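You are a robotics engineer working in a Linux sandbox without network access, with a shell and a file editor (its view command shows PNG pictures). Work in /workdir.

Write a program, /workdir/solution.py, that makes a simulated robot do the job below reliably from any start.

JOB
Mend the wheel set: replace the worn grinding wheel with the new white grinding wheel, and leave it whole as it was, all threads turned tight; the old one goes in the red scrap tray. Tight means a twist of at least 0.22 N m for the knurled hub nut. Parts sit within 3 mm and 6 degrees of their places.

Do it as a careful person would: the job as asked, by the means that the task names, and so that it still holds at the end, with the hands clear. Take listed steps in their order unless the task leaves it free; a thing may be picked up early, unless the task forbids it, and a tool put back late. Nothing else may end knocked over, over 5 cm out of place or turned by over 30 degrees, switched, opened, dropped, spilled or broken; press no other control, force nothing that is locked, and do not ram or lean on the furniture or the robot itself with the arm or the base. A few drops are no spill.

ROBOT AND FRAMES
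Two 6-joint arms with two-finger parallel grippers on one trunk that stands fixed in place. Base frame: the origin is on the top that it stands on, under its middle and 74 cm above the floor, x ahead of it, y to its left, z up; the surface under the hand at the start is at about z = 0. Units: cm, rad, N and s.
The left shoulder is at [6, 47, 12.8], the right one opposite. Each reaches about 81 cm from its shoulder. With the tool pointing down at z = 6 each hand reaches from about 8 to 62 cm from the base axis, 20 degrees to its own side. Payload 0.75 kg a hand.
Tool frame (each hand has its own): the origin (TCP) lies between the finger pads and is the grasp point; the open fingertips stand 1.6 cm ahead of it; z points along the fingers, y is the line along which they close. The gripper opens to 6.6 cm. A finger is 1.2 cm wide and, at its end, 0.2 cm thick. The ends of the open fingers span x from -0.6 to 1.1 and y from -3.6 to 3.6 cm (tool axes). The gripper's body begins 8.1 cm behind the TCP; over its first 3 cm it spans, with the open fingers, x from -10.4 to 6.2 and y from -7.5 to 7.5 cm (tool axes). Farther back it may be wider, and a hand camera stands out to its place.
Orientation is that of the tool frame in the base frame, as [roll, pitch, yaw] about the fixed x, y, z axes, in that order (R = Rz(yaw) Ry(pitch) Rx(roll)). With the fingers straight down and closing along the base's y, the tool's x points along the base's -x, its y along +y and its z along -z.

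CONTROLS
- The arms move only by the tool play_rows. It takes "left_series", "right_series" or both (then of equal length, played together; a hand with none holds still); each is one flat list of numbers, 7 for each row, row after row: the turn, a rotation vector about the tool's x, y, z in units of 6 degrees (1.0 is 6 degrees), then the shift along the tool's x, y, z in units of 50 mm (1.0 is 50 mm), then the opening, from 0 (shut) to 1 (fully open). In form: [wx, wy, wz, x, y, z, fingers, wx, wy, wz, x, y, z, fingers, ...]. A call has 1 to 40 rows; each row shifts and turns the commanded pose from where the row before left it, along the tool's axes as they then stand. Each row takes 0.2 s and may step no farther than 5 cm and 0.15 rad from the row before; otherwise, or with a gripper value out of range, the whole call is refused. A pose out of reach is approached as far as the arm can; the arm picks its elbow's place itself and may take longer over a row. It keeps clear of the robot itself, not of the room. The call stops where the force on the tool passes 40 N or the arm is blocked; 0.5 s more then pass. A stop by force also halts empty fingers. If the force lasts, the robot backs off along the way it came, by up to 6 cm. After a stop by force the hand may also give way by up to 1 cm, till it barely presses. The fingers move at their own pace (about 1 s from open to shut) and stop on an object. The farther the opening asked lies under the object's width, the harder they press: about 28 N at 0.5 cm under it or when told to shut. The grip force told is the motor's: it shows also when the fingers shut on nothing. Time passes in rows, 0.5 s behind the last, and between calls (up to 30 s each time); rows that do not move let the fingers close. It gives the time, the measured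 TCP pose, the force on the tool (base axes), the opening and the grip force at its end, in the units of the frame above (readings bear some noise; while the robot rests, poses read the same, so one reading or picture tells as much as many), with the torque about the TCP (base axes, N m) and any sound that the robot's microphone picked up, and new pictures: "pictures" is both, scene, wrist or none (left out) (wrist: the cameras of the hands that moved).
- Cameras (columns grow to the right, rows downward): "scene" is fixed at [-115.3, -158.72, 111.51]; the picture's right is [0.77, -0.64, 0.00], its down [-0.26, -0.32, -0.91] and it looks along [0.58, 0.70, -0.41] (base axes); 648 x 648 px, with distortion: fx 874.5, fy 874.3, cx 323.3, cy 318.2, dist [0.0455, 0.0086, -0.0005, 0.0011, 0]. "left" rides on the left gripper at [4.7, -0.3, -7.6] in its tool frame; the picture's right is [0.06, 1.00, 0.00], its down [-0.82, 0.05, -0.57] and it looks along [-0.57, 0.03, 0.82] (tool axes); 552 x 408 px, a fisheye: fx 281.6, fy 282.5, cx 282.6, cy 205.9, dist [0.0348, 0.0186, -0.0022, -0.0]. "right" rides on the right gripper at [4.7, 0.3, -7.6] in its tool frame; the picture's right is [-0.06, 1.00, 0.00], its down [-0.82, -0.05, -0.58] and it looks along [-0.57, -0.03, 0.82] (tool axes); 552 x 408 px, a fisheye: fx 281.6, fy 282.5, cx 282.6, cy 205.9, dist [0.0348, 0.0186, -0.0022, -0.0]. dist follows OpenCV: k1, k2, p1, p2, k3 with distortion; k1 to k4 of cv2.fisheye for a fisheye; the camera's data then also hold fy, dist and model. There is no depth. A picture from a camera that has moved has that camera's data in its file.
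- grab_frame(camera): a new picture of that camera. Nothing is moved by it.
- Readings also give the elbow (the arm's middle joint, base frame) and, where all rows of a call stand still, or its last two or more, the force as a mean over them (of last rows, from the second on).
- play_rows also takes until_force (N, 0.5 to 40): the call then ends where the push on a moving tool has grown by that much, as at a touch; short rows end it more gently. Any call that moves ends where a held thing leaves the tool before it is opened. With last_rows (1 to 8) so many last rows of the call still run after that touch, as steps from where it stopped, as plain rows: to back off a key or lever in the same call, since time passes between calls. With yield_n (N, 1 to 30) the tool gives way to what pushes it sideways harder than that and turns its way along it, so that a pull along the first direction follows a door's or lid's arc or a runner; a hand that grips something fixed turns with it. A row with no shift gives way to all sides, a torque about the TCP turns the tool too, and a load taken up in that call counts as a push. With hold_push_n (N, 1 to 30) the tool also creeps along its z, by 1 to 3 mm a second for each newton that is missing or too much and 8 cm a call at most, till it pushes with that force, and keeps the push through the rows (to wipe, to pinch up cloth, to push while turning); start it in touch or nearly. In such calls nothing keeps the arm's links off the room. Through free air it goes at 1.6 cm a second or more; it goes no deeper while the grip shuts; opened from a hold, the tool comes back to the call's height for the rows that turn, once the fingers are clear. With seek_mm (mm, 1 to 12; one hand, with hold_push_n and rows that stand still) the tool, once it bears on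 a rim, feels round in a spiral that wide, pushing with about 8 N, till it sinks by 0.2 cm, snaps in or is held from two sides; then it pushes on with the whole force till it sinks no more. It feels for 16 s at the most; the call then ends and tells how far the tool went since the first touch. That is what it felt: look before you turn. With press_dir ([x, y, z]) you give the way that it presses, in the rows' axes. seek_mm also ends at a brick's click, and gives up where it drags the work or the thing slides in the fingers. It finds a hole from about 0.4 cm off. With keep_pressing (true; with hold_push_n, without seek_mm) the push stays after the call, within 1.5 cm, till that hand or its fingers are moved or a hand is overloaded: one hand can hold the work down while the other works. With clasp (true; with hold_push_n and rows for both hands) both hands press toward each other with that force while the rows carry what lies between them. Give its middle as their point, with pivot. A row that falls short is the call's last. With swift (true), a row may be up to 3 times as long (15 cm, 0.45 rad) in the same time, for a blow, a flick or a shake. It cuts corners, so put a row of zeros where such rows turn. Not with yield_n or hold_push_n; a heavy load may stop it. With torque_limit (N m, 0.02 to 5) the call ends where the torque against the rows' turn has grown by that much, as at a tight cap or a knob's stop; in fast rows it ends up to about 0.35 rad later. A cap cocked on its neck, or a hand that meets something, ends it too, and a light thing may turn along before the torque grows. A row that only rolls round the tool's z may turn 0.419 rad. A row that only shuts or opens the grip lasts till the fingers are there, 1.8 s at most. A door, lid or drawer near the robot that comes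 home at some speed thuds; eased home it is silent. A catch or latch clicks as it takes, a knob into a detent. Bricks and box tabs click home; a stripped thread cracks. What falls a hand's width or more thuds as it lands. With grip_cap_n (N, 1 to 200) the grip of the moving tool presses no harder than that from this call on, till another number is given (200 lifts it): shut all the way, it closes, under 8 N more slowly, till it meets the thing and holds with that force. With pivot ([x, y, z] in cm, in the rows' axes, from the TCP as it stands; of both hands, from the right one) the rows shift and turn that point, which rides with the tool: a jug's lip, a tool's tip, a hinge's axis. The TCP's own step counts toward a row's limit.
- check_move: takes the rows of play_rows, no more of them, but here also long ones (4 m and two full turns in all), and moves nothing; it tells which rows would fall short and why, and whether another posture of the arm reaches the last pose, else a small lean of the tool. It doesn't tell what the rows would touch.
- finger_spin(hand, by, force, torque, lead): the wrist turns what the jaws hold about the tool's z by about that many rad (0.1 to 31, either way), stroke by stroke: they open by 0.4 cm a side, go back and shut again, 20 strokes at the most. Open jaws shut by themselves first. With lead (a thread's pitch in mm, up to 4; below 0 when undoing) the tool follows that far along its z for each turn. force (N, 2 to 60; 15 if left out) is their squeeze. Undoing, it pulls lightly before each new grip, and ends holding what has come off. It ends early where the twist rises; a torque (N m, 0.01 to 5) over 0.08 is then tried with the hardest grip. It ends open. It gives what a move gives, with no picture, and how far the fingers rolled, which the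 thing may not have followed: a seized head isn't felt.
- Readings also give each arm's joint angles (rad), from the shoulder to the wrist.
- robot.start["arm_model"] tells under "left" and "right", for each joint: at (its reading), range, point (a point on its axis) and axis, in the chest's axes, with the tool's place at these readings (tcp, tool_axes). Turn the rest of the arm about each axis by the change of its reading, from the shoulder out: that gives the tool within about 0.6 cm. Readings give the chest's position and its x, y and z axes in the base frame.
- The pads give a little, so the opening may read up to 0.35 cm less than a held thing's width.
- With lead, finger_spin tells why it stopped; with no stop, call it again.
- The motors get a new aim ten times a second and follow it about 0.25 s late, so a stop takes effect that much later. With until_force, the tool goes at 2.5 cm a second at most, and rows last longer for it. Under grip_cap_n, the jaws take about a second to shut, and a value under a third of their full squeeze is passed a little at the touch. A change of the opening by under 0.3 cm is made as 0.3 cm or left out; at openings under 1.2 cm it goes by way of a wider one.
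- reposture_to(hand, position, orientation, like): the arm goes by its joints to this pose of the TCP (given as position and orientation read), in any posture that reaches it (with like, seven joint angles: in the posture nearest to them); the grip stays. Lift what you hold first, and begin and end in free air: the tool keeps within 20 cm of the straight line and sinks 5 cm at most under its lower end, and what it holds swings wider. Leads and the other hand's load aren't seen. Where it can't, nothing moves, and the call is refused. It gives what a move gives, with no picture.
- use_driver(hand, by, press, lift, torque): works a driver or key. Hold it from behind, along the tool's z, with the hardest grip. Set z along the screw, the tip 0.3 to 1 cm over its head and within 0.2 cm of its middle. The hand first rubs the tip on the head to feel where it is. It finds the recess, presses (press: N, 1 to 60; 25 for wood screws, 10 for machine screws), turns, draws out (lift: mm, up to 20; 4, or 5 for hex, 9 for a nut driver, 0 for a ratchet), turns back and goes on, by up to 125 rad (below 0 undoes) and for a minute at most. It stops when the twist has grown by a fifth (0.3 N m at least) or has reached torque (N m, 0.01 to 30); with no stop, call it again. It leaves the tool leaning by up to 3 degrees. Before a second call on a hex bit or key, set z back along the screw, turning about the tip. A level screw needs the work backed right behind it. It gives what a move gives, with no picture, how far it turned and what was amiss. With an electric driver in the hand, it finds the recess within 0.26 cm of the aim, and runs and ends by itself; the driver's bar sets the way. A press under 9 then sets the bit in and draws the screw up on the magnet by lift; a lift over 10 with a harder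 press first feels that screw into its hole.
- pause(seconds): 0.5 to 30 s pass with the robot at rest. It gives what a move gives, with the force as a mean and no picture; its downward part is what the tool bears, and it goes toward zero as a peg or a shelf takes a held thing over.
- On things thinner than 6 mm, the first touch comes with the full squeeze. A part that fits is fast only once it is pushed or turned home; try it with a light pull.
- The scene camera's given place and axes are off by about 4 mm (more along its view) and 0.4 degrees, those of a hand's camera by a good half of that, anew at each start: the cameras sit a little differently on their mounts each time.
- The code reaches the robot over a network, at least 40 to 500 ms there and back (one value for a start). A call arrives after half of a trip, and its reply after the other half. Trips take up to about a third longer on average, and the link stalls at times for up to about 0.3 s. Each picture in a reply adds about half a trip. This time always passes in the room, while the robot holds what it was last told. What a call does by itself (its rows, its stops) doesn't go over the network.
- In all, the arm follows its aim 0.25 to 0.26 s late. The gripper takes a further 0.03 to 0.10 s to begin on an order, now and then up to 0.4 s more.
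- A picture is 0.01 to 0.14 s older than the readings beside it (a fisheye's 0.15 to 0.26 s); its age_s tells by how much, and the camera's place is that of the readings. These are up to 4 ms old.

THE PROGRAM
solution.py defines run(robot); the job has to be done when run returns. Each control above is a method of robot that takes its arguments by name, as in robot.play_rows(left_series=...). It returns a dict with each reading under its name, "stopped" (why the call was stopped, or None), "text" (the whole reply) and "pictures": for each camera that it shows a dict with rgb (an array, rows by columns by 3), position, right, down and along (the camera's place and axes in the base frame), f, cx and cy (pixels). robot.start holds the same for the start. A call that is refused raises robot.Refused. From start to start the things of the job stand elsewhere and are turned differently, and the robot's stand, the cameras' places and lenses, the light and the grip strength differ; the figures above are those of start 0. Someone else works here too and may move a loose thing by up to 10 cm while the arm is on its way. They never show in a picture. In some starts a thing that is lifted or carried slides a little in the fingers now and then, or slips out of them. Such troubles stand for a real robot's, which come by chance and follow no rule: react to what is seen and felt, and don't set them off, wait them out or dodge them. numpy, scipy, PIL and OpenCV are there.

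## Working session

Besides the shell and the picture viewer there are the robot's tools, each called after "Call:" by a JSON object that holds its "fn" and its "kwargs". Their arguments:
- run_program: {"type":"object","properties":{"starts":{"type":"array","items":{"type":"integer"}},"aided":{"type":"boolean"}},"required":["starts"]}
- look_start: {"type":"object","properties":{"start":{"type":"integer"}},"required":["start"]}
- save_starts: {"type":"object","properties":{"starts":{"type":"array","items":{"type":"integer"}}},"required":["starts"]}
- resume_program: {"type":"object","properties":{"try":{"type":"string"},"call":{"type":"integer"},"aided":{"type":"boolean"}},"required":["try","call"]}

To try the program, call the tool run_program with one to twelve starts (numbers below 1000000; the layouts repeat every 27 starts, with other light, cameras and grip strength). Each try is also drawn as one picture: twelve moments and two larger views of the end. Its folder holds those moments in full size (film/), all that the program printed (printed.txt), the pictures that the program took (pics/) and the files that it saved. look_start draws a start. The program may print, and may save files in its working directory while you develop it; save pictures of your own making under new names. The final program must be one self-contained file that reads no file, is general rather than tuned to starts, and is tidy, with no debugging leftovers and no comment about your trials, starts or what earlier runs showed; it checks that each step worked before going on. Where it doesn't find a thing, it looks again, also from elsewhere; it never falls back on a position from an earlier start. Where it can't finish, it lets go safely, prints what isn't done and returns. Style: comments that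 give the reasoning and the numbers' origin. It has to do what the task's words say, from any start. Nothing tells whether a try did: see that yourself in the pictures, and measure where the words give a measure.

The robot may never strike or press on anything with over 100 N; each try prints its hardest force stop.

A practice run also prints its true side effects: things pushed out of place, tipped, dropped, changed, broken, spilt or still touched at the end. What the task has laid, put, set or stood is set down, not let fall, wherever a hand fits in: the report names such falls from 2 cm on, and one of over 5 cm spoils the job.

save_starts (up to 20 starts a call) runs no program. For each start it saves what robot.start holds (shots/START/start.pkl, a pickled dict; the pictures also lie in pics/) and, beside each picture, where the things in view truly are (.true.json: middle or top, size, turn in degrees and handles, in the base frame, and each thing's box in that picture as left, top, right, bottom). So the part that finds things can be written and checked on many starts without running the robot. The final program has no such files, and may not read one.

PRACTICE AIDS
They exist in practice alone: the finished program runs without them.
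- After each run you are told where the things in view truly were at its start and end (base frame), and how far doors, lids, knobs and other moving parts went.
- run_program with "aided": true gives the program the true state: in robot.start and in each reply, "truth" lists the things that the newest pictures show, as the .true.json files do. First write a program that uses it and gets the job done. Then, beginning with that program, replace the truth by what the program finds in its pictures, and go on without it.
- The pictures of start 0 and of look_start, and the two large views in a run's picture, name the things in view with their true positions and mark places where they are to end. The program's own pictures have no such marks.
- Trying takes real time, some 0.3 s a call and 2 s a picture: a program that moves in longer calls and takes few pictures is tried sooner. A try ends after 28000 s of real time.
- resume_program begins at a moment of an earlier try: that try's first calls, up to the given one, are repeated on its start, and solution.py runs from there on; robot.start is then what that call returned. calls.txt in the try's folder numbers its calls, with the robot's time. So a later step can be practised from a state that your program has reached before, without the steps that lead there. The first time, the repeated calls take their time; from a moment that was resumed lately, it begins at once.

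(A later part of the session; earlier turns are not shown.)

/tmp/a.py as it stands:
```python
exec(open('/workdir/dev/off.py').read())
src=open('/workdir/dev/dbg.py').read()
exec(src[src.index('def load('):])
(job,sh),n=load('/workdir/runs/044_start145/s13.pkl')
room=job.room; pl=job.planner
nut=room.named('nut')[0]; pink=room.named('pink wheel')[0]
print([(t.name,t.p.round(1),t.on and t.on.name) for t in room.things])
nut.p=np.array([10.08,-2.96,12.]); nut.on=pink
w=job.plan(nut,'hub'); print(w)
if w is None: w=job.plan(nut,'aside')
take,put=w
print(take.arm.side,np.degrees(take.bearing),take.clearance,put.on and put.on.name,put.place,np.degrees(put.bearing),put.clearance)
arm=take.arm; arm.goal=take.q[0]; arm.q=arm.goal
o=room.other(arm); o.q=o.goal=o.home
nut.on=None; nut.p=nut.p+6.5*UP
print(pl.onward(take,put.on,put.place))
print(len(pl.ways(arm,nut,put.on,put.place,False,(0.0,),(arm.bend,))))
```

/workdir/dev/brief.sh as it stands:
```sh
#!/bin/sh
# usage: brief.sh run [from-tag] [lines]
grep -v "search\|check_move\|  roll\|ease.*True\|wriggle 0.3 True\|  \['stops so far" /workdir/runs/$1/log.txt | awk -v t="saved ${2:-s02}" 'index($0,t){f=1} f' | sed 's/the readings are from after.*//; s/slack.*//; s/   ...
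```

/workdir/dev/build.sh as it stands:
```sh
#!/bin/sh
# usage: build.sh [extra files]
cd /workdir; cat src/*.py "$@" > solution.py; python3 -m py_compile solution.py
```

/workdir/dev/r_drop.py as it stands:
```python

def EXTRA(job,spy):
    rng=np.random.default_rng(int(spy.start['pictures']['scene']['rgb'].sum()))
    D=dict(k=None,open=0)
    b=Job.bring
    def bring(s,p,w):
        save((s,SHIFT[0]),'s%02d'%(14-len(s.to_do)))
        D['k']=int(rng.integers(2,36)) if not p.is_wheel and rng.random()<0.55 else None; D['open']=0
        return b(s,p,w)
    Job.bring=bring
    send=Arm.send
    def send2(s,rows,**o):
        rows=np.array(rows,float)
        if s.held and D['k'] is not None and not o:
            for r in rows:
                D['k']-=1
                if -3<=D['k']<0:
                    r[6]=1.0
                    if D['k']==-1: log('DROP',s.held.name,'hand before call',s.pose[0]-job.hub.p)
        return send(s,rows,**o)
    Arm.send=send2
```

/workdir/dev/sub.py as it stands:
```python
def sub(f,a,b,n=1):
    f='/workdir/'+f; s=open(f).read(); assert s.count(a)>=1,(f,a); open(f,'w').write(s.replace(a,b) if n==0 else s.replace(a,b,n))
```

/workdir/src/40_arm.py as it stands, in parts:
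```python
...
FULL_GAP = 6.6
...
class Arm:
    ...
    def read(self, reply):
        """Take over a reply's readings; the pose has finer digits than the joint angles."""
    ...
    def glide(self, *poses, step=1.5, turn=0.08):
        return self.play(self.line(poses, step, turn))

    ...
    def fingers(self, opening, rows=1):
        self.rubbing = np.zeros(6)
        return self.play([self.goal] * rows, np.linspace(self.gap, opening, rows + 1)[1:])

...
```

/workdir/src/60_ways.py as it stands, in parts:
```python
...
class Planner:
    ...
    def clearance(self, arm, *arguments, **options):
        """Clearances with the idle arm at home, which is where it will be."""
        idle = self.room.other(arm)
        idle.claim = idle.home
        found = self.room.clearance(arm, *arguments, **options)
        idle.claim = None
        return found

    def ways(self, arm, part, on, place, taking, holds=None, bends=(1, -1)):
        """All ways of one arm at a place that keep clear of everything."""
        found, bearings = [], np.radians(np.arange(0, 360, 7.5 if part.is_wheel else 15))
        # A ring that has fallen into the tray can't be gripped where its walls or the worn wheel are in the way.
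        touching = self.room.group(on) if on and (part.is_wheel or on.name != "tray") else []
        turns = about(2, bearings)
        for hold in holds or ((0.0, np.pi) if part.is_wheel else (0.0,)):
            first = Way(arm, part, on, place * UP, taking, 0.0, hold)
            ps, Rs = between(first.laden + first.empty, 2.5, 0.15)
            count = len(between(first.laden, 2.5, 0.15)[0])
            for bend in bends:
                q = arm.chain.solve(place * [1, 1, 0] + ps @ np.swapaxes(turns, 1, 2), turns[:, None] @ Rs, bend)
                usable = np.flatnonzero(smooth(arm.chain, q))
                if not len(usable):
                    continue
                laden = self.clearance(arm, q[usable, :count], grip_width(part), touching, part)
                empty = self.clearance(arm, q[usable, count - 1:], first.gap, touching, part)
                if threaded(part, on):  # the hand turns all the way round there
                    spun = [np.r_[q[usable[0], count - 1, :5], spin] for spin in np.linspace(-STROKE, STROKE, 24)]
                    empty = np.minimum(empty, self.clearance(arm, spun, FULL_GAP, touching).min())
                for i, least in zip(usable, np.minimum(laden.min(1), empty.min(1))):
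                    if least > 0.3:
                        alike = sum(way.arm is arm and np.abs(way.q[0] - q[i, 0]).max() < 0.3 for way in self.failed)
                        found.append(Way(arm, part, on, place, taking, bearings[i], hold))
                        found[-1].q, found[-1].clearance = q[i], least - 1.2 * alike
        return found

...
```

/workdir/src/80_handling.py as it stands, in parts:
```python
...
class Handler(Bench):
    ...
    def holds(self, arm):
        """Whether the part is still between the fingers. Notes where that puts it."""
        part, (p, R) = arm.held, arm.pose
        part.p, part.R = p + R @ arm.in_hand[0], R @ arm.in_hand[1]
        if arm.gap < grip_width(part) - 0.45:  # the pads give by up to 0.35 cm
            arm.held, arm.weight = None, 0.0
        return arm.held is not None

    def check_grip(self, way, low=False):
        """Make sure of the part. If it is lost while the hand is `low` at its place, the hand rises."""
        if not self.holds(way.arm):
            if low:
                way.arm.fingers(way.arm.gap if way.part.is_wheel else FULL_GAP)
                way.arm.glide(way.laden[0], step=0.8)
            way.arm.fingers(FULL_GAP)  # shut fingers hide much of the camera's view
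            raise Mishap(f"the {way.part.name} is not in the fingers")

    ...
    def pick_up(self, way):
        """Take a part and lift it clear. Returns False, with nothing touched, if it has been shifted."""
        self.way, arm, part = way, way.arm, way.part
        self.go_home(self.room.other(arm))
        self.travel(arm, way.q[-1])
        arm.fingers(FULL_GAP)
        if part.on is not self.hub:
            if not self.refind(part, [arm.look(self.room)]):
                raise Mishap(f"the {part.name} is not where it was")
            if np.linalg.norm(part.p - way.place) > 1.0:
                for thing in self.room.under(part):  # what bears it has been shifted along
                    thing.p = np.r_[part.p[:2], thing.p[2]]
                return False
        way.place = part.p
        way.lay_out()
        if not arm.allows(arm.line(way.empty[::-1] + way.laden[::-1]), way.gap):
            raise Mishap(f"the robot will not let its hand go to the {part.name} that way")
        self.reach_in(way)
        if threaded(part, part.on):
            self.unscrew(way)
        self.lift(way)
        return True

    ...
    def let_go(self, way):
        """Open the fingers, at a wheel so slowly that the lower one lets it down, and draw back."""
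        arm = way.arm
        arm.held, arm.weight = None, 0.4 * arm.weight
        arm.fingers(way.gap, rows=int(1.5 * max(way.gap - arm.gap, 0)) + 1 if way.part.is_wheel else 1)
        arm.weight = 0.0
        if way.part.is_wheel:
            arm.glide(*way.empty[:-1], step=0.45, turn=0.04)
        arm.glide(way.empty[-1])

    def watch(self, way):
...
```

```bash
cd /workdir; cat > /tmp/e.py <<'E'
exec(open('/workdir/dev/sub.py').read())
sub('src/60_ways.py','self.clearance(arm, spun, FULL_GAP, touching).min())','self.clearance(arm, spun, FULL_GAP, touching, part).min())')
sub('src/80_handling.py','''                for thing in self.room.under(part):  # what bears it has been shifted along
                    thing.p = np.r_[part.p[:2], thing.p[2]]
''','''                # A rest or a ring that bears it has been shifted along; on anything wider it has only slid.
                under = self.room.under(part)
                for thing in under * all(thing.radius < 5 for thing in under):
                    thing.p = np.r_[part.p[:2], thing.p[2]]
''')
sub('src/80_handling.py','''        if not self.holds(way.arm):
            if low:
                way.arm.fingers(way.arm.gap if way.part.is_wheel else FULL_GAP)
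                way.arm.glide(way.laden[0], step=0.8)
            way.arm.fingers(FULL_GAP)  # shut fingers hide much of the camera's view
''','''        arm = way.arm
        if not self.holds(arm):
            if low:
                # The fingers may have shut on the spindle. If they are quite shut they may be in a ring's bore.
                arm.fingers(arm.gap if way.part.is_wheel or arm.gap < 0.5 else FULL_GAP)
                arm.glide(way.laden[0], step=0.8)
            arm.fingers(FULL_GAP)  # shut fingers hide much of the camera's view
''')
E
python3 /tmp/e.py; export OMP_NUM_THREADS=1 OPENBLAS_NUM_THREADS=1; python3 /tmp/a.py | tail -3; sh dev/brief.sh 044_start146 s02 400 | grep -v "ease\|nudge\|refind True\|saved\|  grip" | cut -c1-150 | head -120
```

```text
left 59.99999999999999 2.5 hub [12.6   2.3  15.75] 45.0 2.0919600000000016
<__main__.Way object at 0x7f7661267d10>
23
#56 98s PICK nut left bearing 90 roll 0 clear 2.1
#106 214s grip [0.11 0.06 1.88] [ -0. -0. -57.3] nut [31.98 1.99 6.13] err [0.14 0.15 0.03] tilt 0.4/0 true [31.9, 1.6, 7.1] 
#106 214s LOWER nut [31.95 1.74 0. ] bearing 120 clear 2.2
#107 214s TRUTH knurled hub nut [31.9 1.7 7.1] -> [31.7 1.6 1.7] 1
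#107 216s DROP nut hand before call
#108 216s TRUTH knurled hub nut [31.7 1.6 1.7] -> [31.7 1.7 1. ] 0
#113 224s PICK collar left bearing 90 roll 0 clear 2.5
#122 236s DROP collar hand before call
#126 244s PRINT Trying again, since the collar is not in the fingers.
#127 244s LOCATE collar [27.86 -4.12 6.66] err [ 9.92 -11.86 -6.99] tilt 0.1/0 true [18.0, 7.5, 14.4]
#154 296s on rim False collar [17.92 7.78 13.6 ] err [-0.03 0.04 -0.05] tilt 0.0/0 true [18.0, 7.5, 14.4]
#154 296s LOCATED collar [17.92 7.78 13.6 ] err [-0.03 0.04 -0.05] tilt 0.0/0 true [18.0, 7.5, 14.4] hub
#154 296s PICK collar left bearing 180 roll 0 clear 2.5
#169 327s grip [-0.02 -0.02 1.87] [ 0. -0. -57.3] collar [33.86 9.79 6.35] err [0.02 0.15 0. ] tilt 0.2/0 true [33.9, 9.4, 7.1] 
#169 327s LOWER collar [33.95 9.74 0. ] bearing 210 clear 2.5
#170 327s TRUTH brass thrust collar [33.9 9.4 7.2] -> [33.8 9.5 1.9] 0
#171 329s TRUTH brass thrust collar [33.8 9.5 1.9] -> [33.9 9.5 0.8] 0
#175 334s PICK flange left bearing 180 roll 0 clear 2.5
#190 355s grip [ 0.04 -0.05 1.75] [ 0. -0. -57.3] flange [33.73 10.06 7.88] err [-0.01 0.11 0.08] tilt 0.5/0 true [33.8, 9.7, 8.6] 
#190 355s LOWER flange [33.81 9.84 1.5 ] bearing 210 clear 2.5
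#191 355s TRUTH steel flange [33.8 9.8 8.6] -> [33.8 9.6 3.3] 0
#192 358s TRUTH steel flange [33.8 9.6 3.3] -> [33.8 9.6 2.3] 0
#196 363s PICK pink wheel left bearing 142 roll 0 clear 2.5
#214 396s grip [-0.17 0.56 5.85] [ 0.35 -57.29 0.54] pink wheel [33.22 24.15 14.61] err [-0.09 0.15 0.04] tilt 14.2/14 true [33.4, 23.6, 15.2] 
#214 396s LOWER pink wheel [32.83 23.86 3.4 ] bearing 105 clear 2.5
#216 400s TRUTH pink grinding wheel [33. 23.6 5.9] -> [32.9 23.6 4.8] 14
#217 401s TRUTH pink grinding wheel [32.9 23.6 4.8] -> [32.9 23.9 4.1] 0
#221 410s PICK spacer left bearing 90 roll 0 clear 2.5
#241 442s grip [-0.14 -0.01 2.52] [ -0. 0. -57.3] spacer [13.72 -6.37 6.46] err [ 0.07 -0.1 0.11] tilt 0.2/0 true [13.7, -6.5, 7.6] 
#241 442s LOWER spacer [13.95 -6.26 0. ] bearing 60 clear 2.5
#242 442s TRUTH green wheel spacer [13.7 -6.5 7.8] -> [13.8 -6.2 2.5] 0
#243 444s TRUTH green wheel spacer [13.8 -6.2 2.5] -> [13.8 -6.2 1.3] 0
#247 450s PICK worn wheel right bearing 285 roll 180 clear 1.7
#267 488s grip [-0.02 -0.59 5.77] [ 2.5 57.24 -0. ] worn wheel [ 17.39 -22.32 13.7 ] err [0.28 0.04 0.17] tilt 27.7/29 true [17.1, -22.3, 14.1] 
#267 488s LOWER worn wheel [ 17.43 -22.56 0.4 ] bearing 278 clear 2.5
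#269 490s TRUTH worn grinding wheel [ 17.1 -21.3 5.7] -> [ 17.1 -21.2 4.5] 28
#270 492s TRUTH worn grinding wheel [ 17.1 -21.2 4.5] -> [ 17.1 -21.9 3.1] 16
#271 495s TRUTH worn grinding wheel [ 17.1 -21.9 3.1] -> [ 17.1 -22. 1.1] 0
#274 503s PICK white wheel left bearing 172 roll 180 clear 2.5
#284 518s TRUTH white grinding wheel [16.1 25.7 4.1] -> [16.4 25.6 4.6] 13
#294 538s grip [-0.02 -0.64 6.32] [-0.18 57.29 0.59] white wheel [18.36 7.23 18.45] err [ 0.01 -0.02 0.1 ] tilt 0.4/0 true [18.4, 7.0, 19.0] 
#294 538s LOWER white wheel [17.95 7.74 6.9 ] bearing 150 clear 2.5
#305 564s PICK spacer left bearing 90 roll 0 clear 2.5
#317 580s TRUTH green wheel spacer [13.8 -6.2 1.3] -> [13.9 -6.2 2.1] 1
#318 581s TRUTH green wheel spacer [13.9 -6.2 2.1] -> [13.9 -6.3 4.5] 1
#323 590s grip [-0.16 0.06 2.5 ] [ -0. 0. -57.3] spacer [18.06 7.62 18.14] err [ 0.01 -0.03 -0.01] tilt 0.3/0 true [18.1, 7.4, 19.4] 
#323 590s LOWER spacer [17.95 7.74 8.2 ] bearing 75 clear 2.5
#334 613s PICK pink wheel left bearing 68 roll 0 clear 2.5
#343 627s TRUTH pink grinding wheel [32.9 23.9 4.1] -> [32.7 23.6 4.7] 13
#353 646s grip [0.03 0.65 6.36] [ -0.09 -57.29 0.54] pink wheel [17.96 7.04 18.41] err [ 0.02 0.1 -0.04] tilt 0.5/0 true [18.0, 6.7, 19.1] 
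#353 646s LOWER pink wheel [17.95 7.74 10.7 ] bearing 68 clear 2.5
#366 672s PICK flange left bearing 210 roll 0 clear 2.5
#378 688s TRUTH steel flange [33.8 9.6 2.3] -> [33.8 9.6 3.2] 0
#381 694s DROP flange hand before call
#382 694s TRUTH steel flange [33.8 9.6 8.6] -> [32.4 11.5 1.9] 26
#383 698s PRINT Trying again, since the flange is not in the fingers.
#384 698s LOCATE flange [17.93 7.78 18.31] err [-14.41 -3.96 17.21] tilt 0.3/26 true [32.4, 11.5, 1.9]
#391 707s on rim False flange [18.32 7.47 16.65] err [-14.03 -4.27 15.55] tilt 0.0/26 true [32.4, 11.5, 1.9]
#391 707s LOCATED flange [18.32 7.47 16.65] err [-14.03 -4.27 15.55] tilt 0.0/26 true [32.4, 11.5, 1.9] hub
#391 707s PICK flange left bearing 45 roll 0 clear 2.5
#401 722s PRINT Trying again, since the flange did not come up.
#402 722s LOCATE flange [18.32 7.47 16.65] err [-14.03 -4.27 15.55] tilt 0.0/26 true [32.4, 11.5, 1.9]
#409 731s on rim False flange [31.81 2.34 2. ] err [-0.54 -9.4 0.9 ] tilt 0.0/26 true [32.4, 11.5, 1.9]
#409 731s LOCATED flange [31.81 2.34 2. ] err [-0.54 -9.4 0.9 ] tilt 0.0/26 true [32.4, 11.5, 1.9] nut
#409 731s PICK flange left bearing 315 roll 0 clear 2.0
#414 740s PICK flange left bearing 330 roll 0 clear 2.5
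#418 744s refind False flange [35.09 -0.47 2. ] err [ 2.75 -12.21 0.9 ] tilt 0.0/26 true [32.4, 11.5, 1.9]
#418 744s PRINT Trying again, since the flange is not where it was.
#419 744s LOCATE flange [35.09 -0.47 2. ] err [ 2.75 -12.21 0.9 ] tilt 0.0/26 true [32.4, 11.5, 1.9]
#426 754s on rim True flange [33.2 16.85 4.4 ] err [0.99 5.9 2.5 ] tilt 90.0/26 true [32.4, 11.5, 1.9]
#426 754s LOCATED flange [33.2 16.85 4.4 ] err [0.99 5.9 2.5 ] tilt 90.0/26 true [32.4, 11.5, 1.9] collar
#426 754s TIP flange [33.2 16.85 4.4 ] err [0.99 5.9 2.5 ] tilt 90.0/26 true [32.4, 11.5, 1.9]
#445 785s TIPPED flange [33.2 16.85 4.4 ] err [0.99 5.9 2.5 ] tilt 90.0/26 true [32.4, 11.5, 1.9]
#446 785s LOCATE flange [33.2 16.85 4.4 ] err [0.99 5.9 2.5 ] tilt 90.0/26 true [32.4, 11.5, 1.9]
#453 794s on rim False flange [32.31 11.84 0. ] err [-0.04 0.1 -1.1 ] tilt 0.0/26 true [32.4, 11.5, 1.9]
#453 794s LOCATED flange [32.31 11.84 0. ] err [-0.04 0.1 -1.1 ] tilt 0.0/26 true [32.4, 11.5, 1.9] None
#453 794s PICK flange left bearing 150 roll 0 clear 0.6
#458 802s refind False flange [32.31 11.84 0. ] err [-0.04 0.1 -1.1 ] tilt 0.0/26 true [32.4, 11.5, 1.9]
#458 802s PRINT Trying again, since the flange is not where it was.
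#459 802s LOCATE flange [32.31 11.84 0. ] err [-0.04 0.1 -1.1 ] tilt 0.0/26 true [32.4, 11.5, 1.9]
#466 811s on rim False flange [32.21 12.02 1.5 ] err [-0.13 0.28 0.4 ] tilt 0.0/26 true [32.4, 11.5, 1.9]
#466 811s LOCATED flange [32.21 12.02 1.5 ] err [-0.13 0.28 0.4 ] tilt 0.0/26 true [32.4, 11.5, 1.9] collar
#466 811s PICK flange left bearing 225 roll 0 clear 1.9
#476 825s TRUTH steel flange [32.4 11.5 1.9] -> [30.7 12.7 2.1] 5
#477 826s TRUTH steel flange [30.7 12.7 2.1] -> [30.9 12.4 1.7] 19
#478 829s PRINT Trying again, since the flange did not come up.
#479 829s LOCATE flange [32.31 11.76 1.5 ] err [ 1.46 -0.88 0.6 ] tilt 0.0/19 true [30.9, 12.4, 1.7]
#486 838s on rim False flange [30.9 12.81 0. ] err [ 0.05 0.17 -0.9 ] tilt 0.0/19 true [30.9, 12.4, 1.7]
#486 838s LOCATED flange [30.9 12.81 0. ] err [ 0.05 0.17 -0.9 ] tilt 0.0/19 true [30.9, 12.4, 1.7] None
#486 838s PICK flange left bearing 180 roll 0 clear 0.4
#497 852s TRUTH steel flange [30.9 12.4 1.7] -> [30.8 12.5 2.6] 18
#498 854s TRUTH steel flange [30.8 12.5 2.6] -> [30.8 12.5 4.9] 18
#503 863s grip [-0.14 -0.15 0.94] [ 12.98 5.6 -55.52] flange [18.01 7.39 19.08] err [-0.05 -0.09 -0.04] tilt 14.0/18 true [18.0, 7.4, 19.9] 
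#503 863s LOWER flange [17.95 7.74 12. ] bearing 150 clear 2.5
#514 883s PICK collar left bearing 150 roll 0 clear 2.0
#525 895s TRUTH brass thrust collar [33.9 9.5 0.8] -> [34. 9.5 1.9] 0
#526 896s TRUTH brass thrust collar [34. 9.5 1.9] -> [34. 9.4 4.1] 0
#526 898s DROP collar hand before call
#527 898s TRUTH brass thrust collar [34. 9.4 4.1] -> [34.3 8.5 0.8] 0
#530 906s PRINT Trying again, since the collar is not in the fingers.
#531 906s LOCATE collar [17.98 7.79 18.33] err [-16.26 -0.95 18.28] tilt 0.1/0 true [34.3, 8.5, 0.8]
#551 941s on rim False collar [34.27 8.87 0. ] err [ 0.02 0.13 -0.05] tilt 0.0/0 true [34.3, 8.5, 0.8]
#558 958s on rim False collar [34.29 8.89 0. ] err [ 0.04 0.15 -0.05] tilt 0.0/0 true [34.3, 8.5, 0.8]
#558 958s LOCATED collar [34.29 8.89 0. ] err [ 0.04 0.15 -0.05] tilt 0.0/0 true [34.3, 8.5, 0.8] None
#558 958s PICK collar left bearing 150 roll 0 clear 2.0
#570 981s TRUTH brass thrust collar [34.3 8.5 0.8] -> [34.3 8.4 1.6] 0
#571 982s TRUTH brass thrust collar [34.3 8.4 1.6] -> [34.4 8.4 3.9] 0
#576 991s grip [-0.04 -0.01 1.84] [ -0. -0. -57.3] collar [18.05 7.73 18.22] err [ 0. -0.02 0.07] tilt 0.1/0 true [18.1, 7.5, 18.9] 
#576 991s LOWER collar [17.95 7.74 13.6 ] bearing 150 clear 2.5
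#587 1011s PICK nut left bearing 150 roll 0 clear 2.0
#591 1016s PICK nut left bearing 120 roll 0 clear 1.9
#601 1026s TRUTH knurled hub nut [31.7 1.7 1. ] -> [31.6 1.8 1.9] 0
#601 1028s DROP nut hand before call
#602 1028s TRUTH knurled hub nut [31.6 1.8 1.9] -> [31.5 1.4 1. ] 0
#606 1036s PRINT Trying again, since the nut is not in the fingers.
#607 1036s LOCATE nut [31.75 1.9 6.6 ] err [0.3 0.26 6.6 ] tilt 0.1/0 true [31.5, 1.4, 1.0]
#615 1045s on rim False nut [31.53 1.69 0. ] err [0.09 0.05 0. ] tilt 0.0/0 true [31.5, 1.4, 1.0]
#615 1045s LOCATED nut [31.53 1.69 0. ] err [0.09 0.05 0. ] tilt 0.0/0 true [31.5, 1.4, 1.0] None
#615 1045s PICK nut left bearing 195 roll 0 clear 1.7
#626 1060s TRUTH knurled hub nut [31.5 1.4 1. ] -> [31.5 1.5 1.8] 1
```

```bash
cd /workdir; cat src/*.py | awk 'length>120'; sh dev/build.sh dev/dbg.py dev/r_job.py dev/r_drop.py
```

```text
(no output)
```

Call:
{"fn": "run_program", "kwargs": {"starts": [145,157,158,159,160,161,162,163,164,165,166,167], "aided": true}}

```text
start 145: the program ran to its end; ended at 993 s after 646 calls; force stops 3, the hardest at 45 N; side effects: none; picture: runs/045_start145/film.png
truly, at the start (base frame, cm): white grinding wheel middle [0.0, 21.1, 4.1], turned -103.0 degrees; pink grinding wheel middle [13.0, 2.5, 11.4], turned -90.0 degrees; steel flange middle [13.0, 2.5, 12.8], turned -90.0 degrees; brass thrust collar middle [13.0, 2.5, 14.4], turned -90.0 degrees; knurled hub nut middle [13.0, 2.5, 16.2], turned -90.0 degrees; worn grinding wheel middle [13.0, 2.5, 7.6], turned -90.0 degrees; scrap top [15.5, -20.8, 0.4], turned -53.0 degrees; wheel rest middle [28.0, 18.5, 2.3], turned -90.0 degrees; leaflet middle [45.3, 1.1, 13.3], turned -94.0 degrees; safety goggles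 middle [53.0, -41.5, 3.7], turned -110.0 degrees; wheel rest middle [14.0, 33.5, 2.3], turned -90.0 degrees; wheel rest middle [0.0, 21.1, 2.3], turned -128.0 degrees; red scrap tray middle [15.5, -20.8, 1.5], turned -53.0 degrees
truly, at the end (base frame, cm): white grinding wheel middle [13.0, 2.5, 7.6], turned -35.0 degrees; pink grinding wheel middle [13.0, 2.5, 11.4], turned -60.0 degrees; steel flange middle [13.0, 2.5, 12.8], turned -151.0 degrees; brass thrust collar middle [13.0, 2.5, 14.4], turned -151.0 degrees; knurled hub nut middle [13.0, 2.5, 16.2], turned 71.0 degrees; worn grinding wheel middle [14.5, -20.6, 1.1], turned -75.0 degrees; scrap top [15.5, -20.8, 0.4], turned -53.0 degrees; wheel rest middle [14.0, 33.5, 2.3], turned -90.0 degrees; safety goggles middle [53.0, -41.5, 3.7], turned -110.0 degrees; work gloves middle [53.3, 45.3, 1.3], turned -78.0 degrees; wheel rest middle [28.0, 18.5, 2.3], turned -90.0 degrees; red scrap tray middle [15.5, -20.8, 1.5], turned -53.0 degrees
Trying again, since the nut is not in the fingers.
Trying again, since the collar is not in the fingers.
Trying again, since the spacer is not in the fingers.
Trying again, since the nut is not in the fingers.
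Trying again, since the nut did not come up.
The nut went down by 4.1 turns and took a twist of 0.57 N m.

start 157: the program ran to its end; ended at 598 s after 314 calls; force stops 0; side effects: none; picture: runs/045_start157/film.png
truly, at the start (base frame, cm): white grinding wheel middle [27.1, -7.1, 4.1], turned 120.0 degrees; green wheel spacer middle [12.0, 2.5, 9.5], turned 90.0 degrees; pink grinding wheel middle [12.0, 2.5, 11.4], turned 90.0 degrees; steel flange middle [12.0, 2.5, 12.8], turned 90.0 degrees; brass thrust collar middle [12.0, 2.5, 14.4], turned 90.0 degrees; knurled hub nut middle [12.0, 2.5, 16.2], turned 90.0 degrees; worn grinding wheel middle [12.0, 2.5, 7.6], turned 90.0 degrees; scrap top [11.2, 23.1, 0.4], turned 83.0 degrees; red scrap tray middle [11.2, 23.1, 1.5], turned 83.0 degrees; wheel rest middle [11.0, -28.5, 2.3], turned 90.0 degrees
truly, at the end (base frame, cm): white grinding wheel middle [27.1, -7.1, 4.1], turned 120.0 degrees; green wheel spacer middle [12.0, 2.5, 9.5], turned 90.0 degrees; pink grinding wheel middle [12.0, 2.5, 11.4], turned 90.0 degrees; steel flange middle [1.1, 16.1, 3.8], turned 90.0 degrees; brass thrust collar middle [26.2, 18.2, 0.8], turned 90.0 degrees; knurled hub nut middle [-5.9, 14.6, 1.0], turned -126.0 degrees; worn grinding wheel middle [12.0, 2.5, 7.6], turned 90.0 degrees; scrap top [11.2, 23.1, 0.4], turned 83.0 degrees; wheel rest middle [11.0, -28.5, 2.3], turned 90.0 degrees; red scrap tray middle [11.2, 23.1, 1.5], turned 83.0 degrees
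Trying again, since the nut is not in the fingers.
Trying again, since the collar is not in the fingers.
Trying again, since the flange is not in the fingers.
Trying again, since the flange did not come up.
Trying again, since the flange is not where it was.

start 158: the program ran to its end; ended at 845 s after 534 calls; force stops 0; side effects: none; picture: runs/045_start158/film.png
truly, at the start (base frame, cm): white grinding wheel middle [10.7, 18.3, 4.1], turned -55.0 degrees; pink grinding wheel middle [13.0, 2.5, 11.4], turned -90.0 degrees; steel flange middle [13.0, 2.5, 12.8], turned -90.0 degrees; brass thrust collar middle [13.0, 2.5, 14.4], turned -90.0 degrees; knurled hub nut middle [13.0, 2.5, 16.2], turned -90.0 degrees; worn grinding wheel middle [13.0, 2.5, 7.6], turned -90.0 degrees; scrap top [14.2, -22.1, 0.4], turned -116.0 degrees; wheel rest middle [28.0, 18.5, 2.3], turned -90.0 degrees; leaflet middle [48.4, -6.4, 13.3], turned -83.0 degrees; red scrap tray middle [14.2, -22.1, 1.5], turned -116.0 degrees; wheel rest middle [10.7, 18.3, 2.3], turned -80.0 degrees; wheel rest middle [14.0, 33.5, 2.3], turned -90.0 degrees
truly, at the end (base frame, cm): white grinding wheel middle [13.0, 2.5, 7.6], turned -66.0 degrees; pink grinding wheel middle [13.0, 2.5, 11.4], turned -127.0 degrees; steel flange middle [13.0, 2.5, 12.8], turned 22.0 degrees; brass thrust collar middle [13.0, 2.5, 14.4], turned -90.0 degrees; knurled hub nut middle [29.0, 2.6, 1.0], turned 82.0 degrees; worn grinding wheel middle [13.6, -21.9, 1.1], turned -84.0 degrees; scrap top [14.2, -22.1, 0.4], turned -116.0 degrees; wheel rest middle [14.0, 33.5, 2.3], turned -90.0 degrees; safety goggles middle [53.0, -41.5, 3.7], turned -110.0 degrees; work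 gloves middle [53.2, 45.3, 1.3], turned -78.0 degrees; wheel rest middle [28.0, 18.5, 2.3], turned -90.0 degrees; red scrap tray middle [14.2, -22.1, 1.5], turned -116.0 degrees
Trying again, since the flange is not in the fingers.
Trying again, since no clear route for the right arm.
Trying again, since the flange is not in the fingers.
Trying again, since the nut is not in the fingers.
Trying again, since no way was found to move the nut.
Trying again, since no way was found to move the nut.
Trying again, since no way was found to move the nut.
Trying again, since no way was found to move the nut.

start 159: the program ran to its end; ended at 328 s after 186 calls; force stops 2, the hardest at 53 N; side effects: none; picture: runs/045_start159/film.png
truly, at the start (base frame, cm): white grinding wheel middle [30.9, -8.1, 4.1], turned 108.0 degrees; green wheel spacer middle [12.0, 2.5, 9.5], turned 90.0 degrees; pink grinding wheel middle [12.0, 2.5, 11.4], turned 90.0 degrees; steel flange middle [12.0, 2.5, 12.8], turned 90.0 degrees; brass thrust collar middle [12.0, 2.5, 14.4], turned 90.0 degrees; knurled hub nut middle [12.0, 2.5, 16.2], turned 90.0 degrees; worn grinding wheel middle [12.0, 2.5, 7.6], turned 90.0 degrees; scrap top [17.7, 22.8, 0.4], turned 94.0 degrees; red scrap tray middle [17.7, 22.8, 1.5], turned 94.0 degrees; wheel rest middle [11.0, -28.5, 2.3], turned 90.0 degrees; wheel rest middle [30.9, -8.1, 2.3], turned 83.0 degrees
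truly, at the end (base frame, cm): white grinding wheel middle [30.9, -8.1, 4.1], turned 108.0 degrees; green wheel spacer middle [12.0, 2.5, 9.5], turned 90.0 degrees; pink grinding wheel middle [12.0, 2.5, 11.4], turned 90.0 degrees; steel flange middle [12.0, 2.5, 12.8], turned 90.0 degrees; brass thrust collar middle [12.0, 2.5, 14.4], turned 90.0 degrees; knurled hub nut middle [18.6, 1.6, 2.0], turned 68.0 degrees; worn grinding wheel middle [12.0, 2.5, 7.6], turned 90.0 degrees; scrap top [17.7, 22.8, 0.4], turned 94.0 degrees; wheel rest middle [11.0, -28.5, 2.3], turned 90.0 degrees; red scrap tray middle [17.7, 22.8, 1.5], turned 94.0 degrees
Trying again, since the nut is not in the fingers.
Trying again, since the nut did not come up.
Trying again, since no way was found to move the nut.
Trying again, since no way was found to move the nut.

start 160: the program ran to its end; ended at 3958 s after 2166 calls; force stops 2, the hardest at 40 N; side effects: none; picture: runs/045_start160/film.png
truly, at the start (base frame, cm): white grinding wheel middle [26.8, -2.5, 4.1], turned 138.0 degrees; green wheel spacer middle [12.0, 2.5, 9.5], turned 90.0 degrees; pink grinding wheel middle [12.0, 2.5, 11.4], turned 90.0 degrees; steel flange middle [12.0, 2.5, 12.8], turned 90.0 degrees; brass thrust collar middle [12.0, 2.5, 14.4], turned 90.0 degrees; knurled hub nut middle [12.0, 2.5, 16.2], turned 90.0 degrees; worn grinding wheel middle [12.0, 2.5, 7.6], turned 90.0 degrees; scrap top [20.0, 21.4, 0.4], turned 87.0 degrees; red scrap tray middle [20.0, 21.4, 1.5], turned 87.0 degrees; wheel rest middle [26.8, -2.5, 2.3], turned 113.0 degrees; wheel rest middle [11.0, -28.5, 2.3], turned 90.0 degrees
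truly, at the end (base frame, cm): white grinding wheel middle [12.0, 2.5, 7.6], turned 157.0 degrees; green wheel spacer middle [12.0, 2.5, 9.5], turned -1.0 degrees; pink grinding wheel middle [12.0, 2.5, 11.4], turned 94.0 degrees; steel flange middle [12.0, 2.5, 12.8], turned 56.0 degrees; brass thrust collar middle [12.0, 2.5, 14.4], turned 77.0 degrees; knurled hub nut middle [12.0, 2.4, 16.1], turned 160.0 degrees; worn grinding wheel middle [20.7, 21.4, 1.1], turned 134.0 degrees; scrap top [20.0, 21.4, 0.4], turned 87.0 degrees; wheel rest middle [11.0, -28.5, 2.3], turned 90.0 degrees; red scrap tray middle [20.0, 21.4, 1.5], turned 87.0 degrees
Trying again, since the nut is not in the fingers.
Trying again, since the nut did not come up.
Trying again, since the collar is not in the fingers.
Trying again, since the flange is not in the fingers.
Trying again, since the spacer is not in the fingers.
Trying again, since the spacer is not in the fingers.
Trying again, since the collar is not in the fingers.
The nut went down by 8.2 turns and took a twist of 0.00 N m.
Trying again, since the nut did not run down its thread and tighten.
The nut went down by 8.2 turns and took a twist of 0.00 N m.
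Trying again, since the nut did not run down its thread and tighten.
The nut went down by 8.2 turns and took a twist of 0.00 N m.
Trying again, since the nut did not run down its thread and tighten.
The nut went down by 8.2 turns and took a twist of 0.00 N m.
Trying again, since the nut did not run down its thread and tighten.
The nut went down by 8.2 turns and took a twist of 0.00 N m.
Trying again, since the nut did not run down its thread and tighten.
The nut went down by 8.2 turns and took a twist of 0.00 N m.
Trying again, since the nut did not run down its thread and tighten.
The nut went down by 8.2 turns and took a twist of 0.00 N m.
Trying again, since the nut did not run down its thread and tighten.
The nut went down by 8.2 turns and took a twist of 0.00 N m.
Trying again, since the nut did not run down its thread and tighten.
The nut went down by 8.2 turns and took a twist of 0.00 N m.
Trying again, since the nut did not run down its thread and tighten.
The nut went down by 8.2 turns and took a twist of 0.00 N m.
Trying again, since the nut did not run down its thread and tighten.
The nut went down by 8.2 turns and took a twist of 0.00 N m.
Trying again, since the nut did not run down its thread and tighten.
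The nut went down by 8.2 turns and took a twist of 0.00 N m.
Trying again, since the nut did not run down its thread and tighten.

start 161: the program ran to its end; ended at 929 s after 549 calls; force stops 0; side effects: none; picture: runs/045_start161/film.png
truly, at the start (base frame, cm): white grinding wheel middle [0.5, 21.2, 4.1], turned -101.0 degrees; green wheel spacer middle [13.0, 2.5, 9.5], turned -90.0 degrees; pink grinding wheel middle [13.0, 2.5, 11.4], turned -90.0 degrees; steel flange middle [13.0, 2.5, 12.8], turned -90.0 degrees; brass thrust collar middle [13.0, 2.5, 14.4], turned -90.0 degrees; knurled hub nut middle [13.0, 2.5, 16.2], turned -90.0 degrees; worn grinding wheel middle [13.0, 2.5, 7.6], turned -90.0 degrees; scrap top [20.9, -18.4, 0.4], turned -73.0 degrees; wheel rest middle [28.0, 18.5, 2.3], turned -90.0 degrees; leaflet middle [49.8, -0.3, 13.3], turned -93.0 degrees; red scrap tray middle [20.9, -18.4, 1.5], turned -73.0 degrees; wheel rest middle [14.0, 33.5, 2.3], turned -90.0 degrees; wheel rest middle [0.5, 21.2, 2.3], turned -126.0 degrees
truly, at the end (base frame, cm): white grinding wheel middle [13.0, 2.5, 7.6], turned -101.0 degrees; green wheel spacer middle [13.0, 2.5, 9.5], turned -150.0 degrees; pink grinding wheel middle [13.0, 2.5, 11.4], turned -90.0 degrees; steel flange middle [13.0, 2.5, 12.8], turned -140.0 degrees; brass thrust collar middle [13.0, 2.5, 14.4], turned -61.0 degrees; knurled hub nut middle [13.0, 2.5, 16.2], turned 78.0 degrees; worn grinding wheel middle [20.8, -17.5, 1.1], turned -105.0 degrees; scrap top [20.9, -18.4, 0.4], turned -73.0 degrees; wheel rest middle [14.0, 33.5, 2.3], turned -90.0 degrees; safety goggles middle [53.0, -41.5, 3.7], turned -110.0 degrees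; work gloves middle [53.3, 45.3, 1.3], turned -78.0 degrees; wheel rest middle [28.0, 18.6, 2.3], turned -90.0 degrees; red scrap tray middle [20.9, -18.4, 1.5], turned -73.0 degrees
Trying again, since the collar is not in the fingers.
Trying again, since the flange is not in the fingers.
Trying again, since the flange is not in the fingers.
The nut went down by 4.1 turns and took a twist of 0.53 N m.

start 162: the program ran to its end; ended at 977 s after 561 calls; force stops 0; side effects: none; picture: runs/045_start162/film.png
truly, at the start (base frame, cm): white grinding wheel middle [6.0, 18.5, 4.1], turned -85.0 degrees; green wheel spacer middle [18.0, -2.5, 9.5], turned -90.0 degrees; pink grinding wheel middle [18.0, -2.5, 11.4], turned -90.0 degrees; steel flange middle [18.0, -2.5, 12.8], turned -90.0 degrees; brass thrust collar middle [18.0, -2.5, 14.4], turned -90.0 degrees; knurled hub nut middle [18.0, -2.5, 16.2], turned -90.0 degrees; worn grinding wheel middle [18.0, -2.5, 7.6], turned -90.0 degrees; scrap top [23.5, -22.7, 0.4], turned -57.0 degrees; wheel rest middle [33.0, 13.5, 2.3], turned -90.0 degrees; red scrap tray middle [23.5, -22.7, 1.5], turned -57.0 degrees; leaflet middle [50.5, -7.2, 13.3], turned -89.0 degrees; wheel rest middle [19.0, 28.5, 2.3], turned -90.0 degrees; wheel rest middle [6.0, 18.5, 2.3], turned -110.0 degrees
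truly, at the end (base frame, cm): white grinding wheel middle [18.0, -2.4, 7.6], turned -135.0 degrees; green wheel spacer middle [18.0, -2.5, 9.5], turned -58.0 degrees; pink grinding wheel middle [18.0, -2.5, 11.4], turned -83.0 degrees; steel flange middle [18.0, -2.5, 12.8], turned -148.0 degrees; brass thrust collar middle [18.0, -2.5, 14.4], turned 150.0 degrees; knurled hub nut middle [18.0, -2.5, 16.2], turned 85.0 degrees; worn grinding wheel middle [23.8, -23.2, 1.1], turned -164.0 degrees; scrap top [23.5, -22.7, 0.4], turned -57.0 degrees; wheel rest middle [19.0, 28.5, 2.3], turned -90.0 degrees; safety goggles middle [58.0, -46.5, 3.7], turned -110.0 degrees; red scrap tray middle [23.5, -22.7, 1.5], turned -57.0 degrees; work gloves middle [58.2, 40.3, 1.3], turned -78.0 degrees
Trying again, since the flange is not in the fingers.
Trying again, since the spacer is not in the fingers.
Trying again, since the spacer is not in the fingers.
The nut went down by 4.1 turns and took a twist of 0.70 N m.

start 163: the program ran to its end; ended at 1011 s after 623 calls; force stops 2, the hardest at 42 N; side effects: none; picture: runs/045_start163/film.png
truly, at the start (base frame, cm): white grinding wheel middle [30.0, -16.8, 4.1], turned 140.0 degrees; green wheel spacer middle [12.0, 2.5, 9.5], turned 90.0 degrees; pink grinding wheel middle [12.0, 2.5, 11.4], turned 90.0 degrees; steel flange middle [12.0, 2.5, 12.8], turned 90.0 degrees; brass thrust collar middle [12.0, 2.5, 14.4], turned 90.0 degrees; knurled hub nut middle [12.0, 2.5, 16.2], turned 90.0 degrees; worn grinding wheel middle [12.0, 2.5, 7.6], turned 90.0 degrees; scrap top [23.3, 24.1, 0.4], turned 102.0 degrees; wheel rest middle [30.0, -16.8, 2.3], turned 115.0 degrees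; red scrap tray middle [23.3, 24.1, 1.5], turned 102.0 degrees; wheel rest middle [11.0, -28.5, 2.3], turned 90.0 degrees; wheel rest middle [-3.0, -13.5, 2.3], turned 90.0 degrees
truly, at the end (base frame, cm): white grinding wheel middle [12.0, 2.5, 7.6], turned -180.0 degrees; green wheel spacer middle [12.0, 2.5, 9.5], turned 99.0 degrees; pink grinding wheel middle [12.0, 2.5, 11.4], turned 106.0 degrees; steel flange middle [12.0, 2.5, 12.8], turned 90.0 degrees; brass thrust collar middle [12.0, 2.5, 14.4], turned 30.0 degrees; knurled hub nut middle [12.0, 2.5, 16.2], turned -113.0 degrees; worn grinding wheel middle [24.2, 24.6, 1.1], turned 173.0 degrees; scrap top [23.3, 24.1, 0.4], turned 102.0 degrees; red scrap tray middle [23.3, 24.1, 1.5], turned 102.0 degrees; wheel rest middle [11.0, -28.5, 2.3], turned 90.0 degrees; wheel rest middle [30.0, -16.8, 2.3], turned 115.0 degrees
Trying again, since the nut is not in the fingers.
Trying again, since the spacer is not in the fingers.
Trying again, since the spacer is not in the fingers.
Trying again, since the flange is not in the fingers.
The nut went down by 4.2 turns and took a twist of 0.58 N m.

start 164: the program ran to its end; ended at 1055 s after 629 calls; force stops 1, the hardest at 42 N; side effects: none; picture: runs/045_start164/film.png
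truly, at the start (base frame, cm): white grinding wheel middle [4.1, 20.4, 4.1], turned -30.0 degrees; green wheel spacer middle [18.0, 7.5, 9.5], turned -90.0 degrees; pink grinding wheel middle [18.0, 7.5, 11.4], turned -90.0 degrees; steel flange middle [18.0, 7.5, 12.8], turned -90.0 degrees; brass thrust collar middle [18.0, 7.5, 14.4], turned -90.0 degrees; knurled hub nut middle [18.0, 7.5, 16.2], turned -90.0 degrees; worn grinding wheel middle [18.0, 7.5, 7.6], turned -90.0 degrees; scrap top [16.5, -24.3, 0.4], turned -109.0 degrees; wheel rest middle [33.0, 23.5, 2.3], turned -90.0 degrees; wheel rest middle [19.0, 38.5, 2.3], turned -90.0 degrees; wheel rest middle [4.1, 20.4, 2.3], turned -55.0 degrees; safety goggles middle [58.0, -36.5, 3.7], turned -110.0 degrees; red scrap tray middle [16.5, -24.3, 1.5], turned -109.0 degrees; leaflet middle [56.8, -1.5, 13.3], turned -91.0 degrees
truly, at the end (base frame, cm): white grinding wheel middle [18.0, 7.5, 7.6], turned 22.0 degrees; green wheel spacer middle [18.0, 7.5, 9.5], turned -44.0 degrees; pink grinding wheel middle [18.0, 7.5, 11.4], turned -90.0 degrees; steel flange middle [18.0, 7.5, 12.8], turned -86.0 degrees; brass thrust collar middle [18.0, 7.5, 14.4], turned -93.0 degrees; knurled hub nut middle [18.0, 7.5, 16.2], turned 165.0 degrees; worn grinding wheel middle [17.3, -25.2, 1.1], turned -46.0 degrees; scrap top [16.6, -24.3, 0.4], turned -109.0 degrees; wheel rest middle [19.0, 38.5, 2.3], turned -90.0 degrees; wheel rest middle [33.0, 23.5, 2.3], turned -90.0 degrees; red scrap tray middle [16.6, -24.3, 1.5], turned -109.0 degrees; safety goggles middle [58.0, -36.5, 3.7], turned -110.0 degrees; work gloves middle [58.3, 50.3, 1.3], turned -78.0 degrees
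Trying again, since the nut is not in the fingers.
Trying again, since the spacer is not in the fingers.
Trying again, since the robot will not let its hand go to the white wheel that way.
Trying again, since the flange is not in the fingers.
Trying again, since the collar is not in the fingers.
The nut went down by 4.2 turns and took a twist of 0.91 N m.

start 165: the program ran to its end; ended at 1084 s after 700 calls; force stops 1, the hardest at 42 N; side effects: none; picture: runs/045_start165/film.png
truly, at the start (base frame, cm): white grinding wheel middle [25.9, -11.7, 4.1], turned 122.0 degrees; pink grinding wheel middle [12.0, 2.5, 11.4], turned 90.0 degrees; steel flange middle [12.0, 2.5, 12.8], turned 90.0 degrees; brass thrust collar middle [12.0, 2.5, 14.4], turned 90.0 degrees; knurled hub nut middle [12.0, 2.5, 16.2], turned 90.0 degrees; worn grinding wheel middle [12.0, 2.5, 7.6], turned 90.0 degrees; scrap top [20.4, 22.1, 0.4], turned 94.0 degrees; red scrap tray middle [20.4, 22.1, 1.5], turned 94.0 degrees; wheel rest middle [11.0, -28.5, 2.3], turned 90.0 degrees
truly, at the end (base frame, cm): white grinding wheel middle [12.0, 2.5, 7.6], turned 146.0 degrees; pink grinding wheel middle [12.0, 2.5, 11.4], turned 90.0 degrees; steel flange middle [12.0, 2.5, 12.8], turned 46.0 degrees; brass thrust collar middle [12.0, 2.5, 14.4], turned 15.0 degrees; knurled hub nut middle [12.0, 2.5, 16.2], turned -82.0 degrees; worn grinding wheel middle [20.4, 22.2, 1.1], turned 143.0 degrees; scrap top [20.4, 22.1, 0.4], turned 94.0 degrees; wheel rest middle [11.0, -28.5, 2.3], turned 90.0 degrees; red scrap tray middle [20.4, 22.1, 1.5], turned 94.0 degrees
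Trying again, since the collar is not in the fingers.
Trying again, since the flange is not in the fingers.
Trying again, since the spacer is not in the fingers.
Trying again, since the spacer is not in the fingers.
Trying again, since the flange is not in the fingers.
Trying again, since the collar is not in the fingers.
Trying again, since the nut is not in the fingers.
The nut went down by 4.1 turns and took a twist of 0.60 N m.

start 166: the program ran to its end; ended at 387 s after 197 calls; force stops 4, the hardest at 40 N; side effects: none; picture: runs/045_start166/film.png
truly, at the start (base frame, cm): white grinding wheel middle [6.4, 20.6, 4.1], turned -95.0 degrees; green wheel spacer middle [13.0, 2.5, 9.5], turned -90.0 degrees; pink grinding wheel middle [13.0, 2.5, 11.4], turned -90.0 degrees; steel flange middle [13.0, 2.5, 12.8], turned -90.0 degrees; brass thrust collar middle [13.0, 2.5, 14.4], turned -90.0 degrees; knurled hub nut middle [13.0, 2.5, 16.2], turned -90.0 degrees; worn grinding wheel middle [13.0, 2.5, 7.6], turned -90.0 degrees; scrap top [22.2, -24.9, 0.4], turned -78.0 degrees; wheel rest middle [28.0, 18.5, 2.3], turned -90.0 degrees; leaflet middle [48.9, -5.3, 13.3], turned -83.0 degrees; red scrap tray middle [22.2, -24.9, 1.5], turned -78.0 degrees; wheel rest middle [6.4, 20.6, 2.3], turned -120.0 degrees; wheel rest middle [14.0, 33.5, 2.3], turned -90.0 degrees
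truly, at the end (base frame, cm): white grinding wheel middle [6.4, 20.6, 4.1], turned -96.0 degrees; green wheel spacer middle [13.0, 2.5, 9.5], turned -90.0 degrees; pink grinding wheel middle [13.0, 2.5, 11.4], turned -90.0 degrees; steel flange middle [13.0, 2.5, 12.8], turned -90.0 degrees; brass thrust collar middle [13.0, 2.5, 14.4], turned -93.0 degrees; knurled hub nut middle [8.2, 9.8, 2.5], turned 3.0 degrees; worn grinding wheel middle [13.0, 2.5, 7.6], turned -90.0 degrees; scrap top [22.2, -24.9, 0.4], turned -78.0 degrees; wheel rest middle [14.0, 33.5, 2.3], turned -90.0 degrees; safety goggles middle [53.0, -41.5, 3.7], turned -110.0 degrees; red scrap tray middle [22.2, -24.9, 1.5], turned -78.0 degrees; work gloves middle [53.2, 45.3, 1.3], turned -78.0 degrees; wheel rest middle [28.0, 18.5, 2.3], turned -90.0 degrees
Trying again, since the nut is not in the fingers.
Trying again, since the nut did not come up.

start 167: the program ran to its end; ended at 926 s after 584 calls; force stops 0; side effects: none; picture: runs/045_start167/film.png
truly, at the start (base frame, cm): white grinding wheel middle [1.7, 19.8, 4.1], turned -30.0 degrees; pink grinding wheel middle [18.0, 7.5, 11.4], turned -90.0 degrees; steel flange middle [18.0, 7.5, 12.8], turned -90.0 degrees; brass thrust collar middle [18.0, 7.5, 14.4], turned -90.0 degrees; knurled hub nut middle [18.0, 7.5, 16.2], turned -90.0 degrees; worn grinding wheel middle [18.0, 7.5, 7.6], turned -90.0 degrees; scrap top [11.6, -17.8, 0.4], turned -79.0 degrees; wheel rest middle [33.0, 23.5, 2.3], turned -90.0 degrees; wheel rest middle [19.0, 38.5, 2.3], turned -90.0 degrees; leaflet middle [51.8, 8.9, 13.3], turned -83.0 degrees; safety goggles middle [58.0, -36.5, 3.7], turned -110.0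 degrees; wheel rest middle [1.7, 19.8, 2.3], turned -55.0 degrees
truly, at the end (base frame, cm): white grinding wheel middle [18.0, 7.5, 7.6], turned 25.0 degrees; green wheel spacer middle [33.9, -6.6, 1.3], turned -147.0 degrees; pink grinding wheel middle [33.1, 23.9, 4.1], turned -82.0 degrees; steel flange middle [28.0, 35.6, 0.8], turned -90.0 degrees; brass thrust collar middle [33.9, 9.3, 0.8], turned -90.0 degrees; knurled hub nut middle [31.7, 1.5, 1.0], turned 88.0 degrees; worn grinding wheel middle [10.5, -17.1, 1.1], turned -84.0 degrees; scrap top [11.6, -17.8, 0.4], turned -79.0 degrees; wheel rest middle [19.0, 38.5, 2.3], turned -90.0 degrees; wheel rest middle [33.0, 23.5, 2.3], turned -90.0 degrees; safety goggles middle [58.0, -36.5, 3.7], turned -110.0 degrees; work gloves middle [58.3, 50.3, 1.3], turned -78.0 degrees
Trying again, since the collar is not in the fingers.
Trying again, since the spacer is not in the fingers.
```

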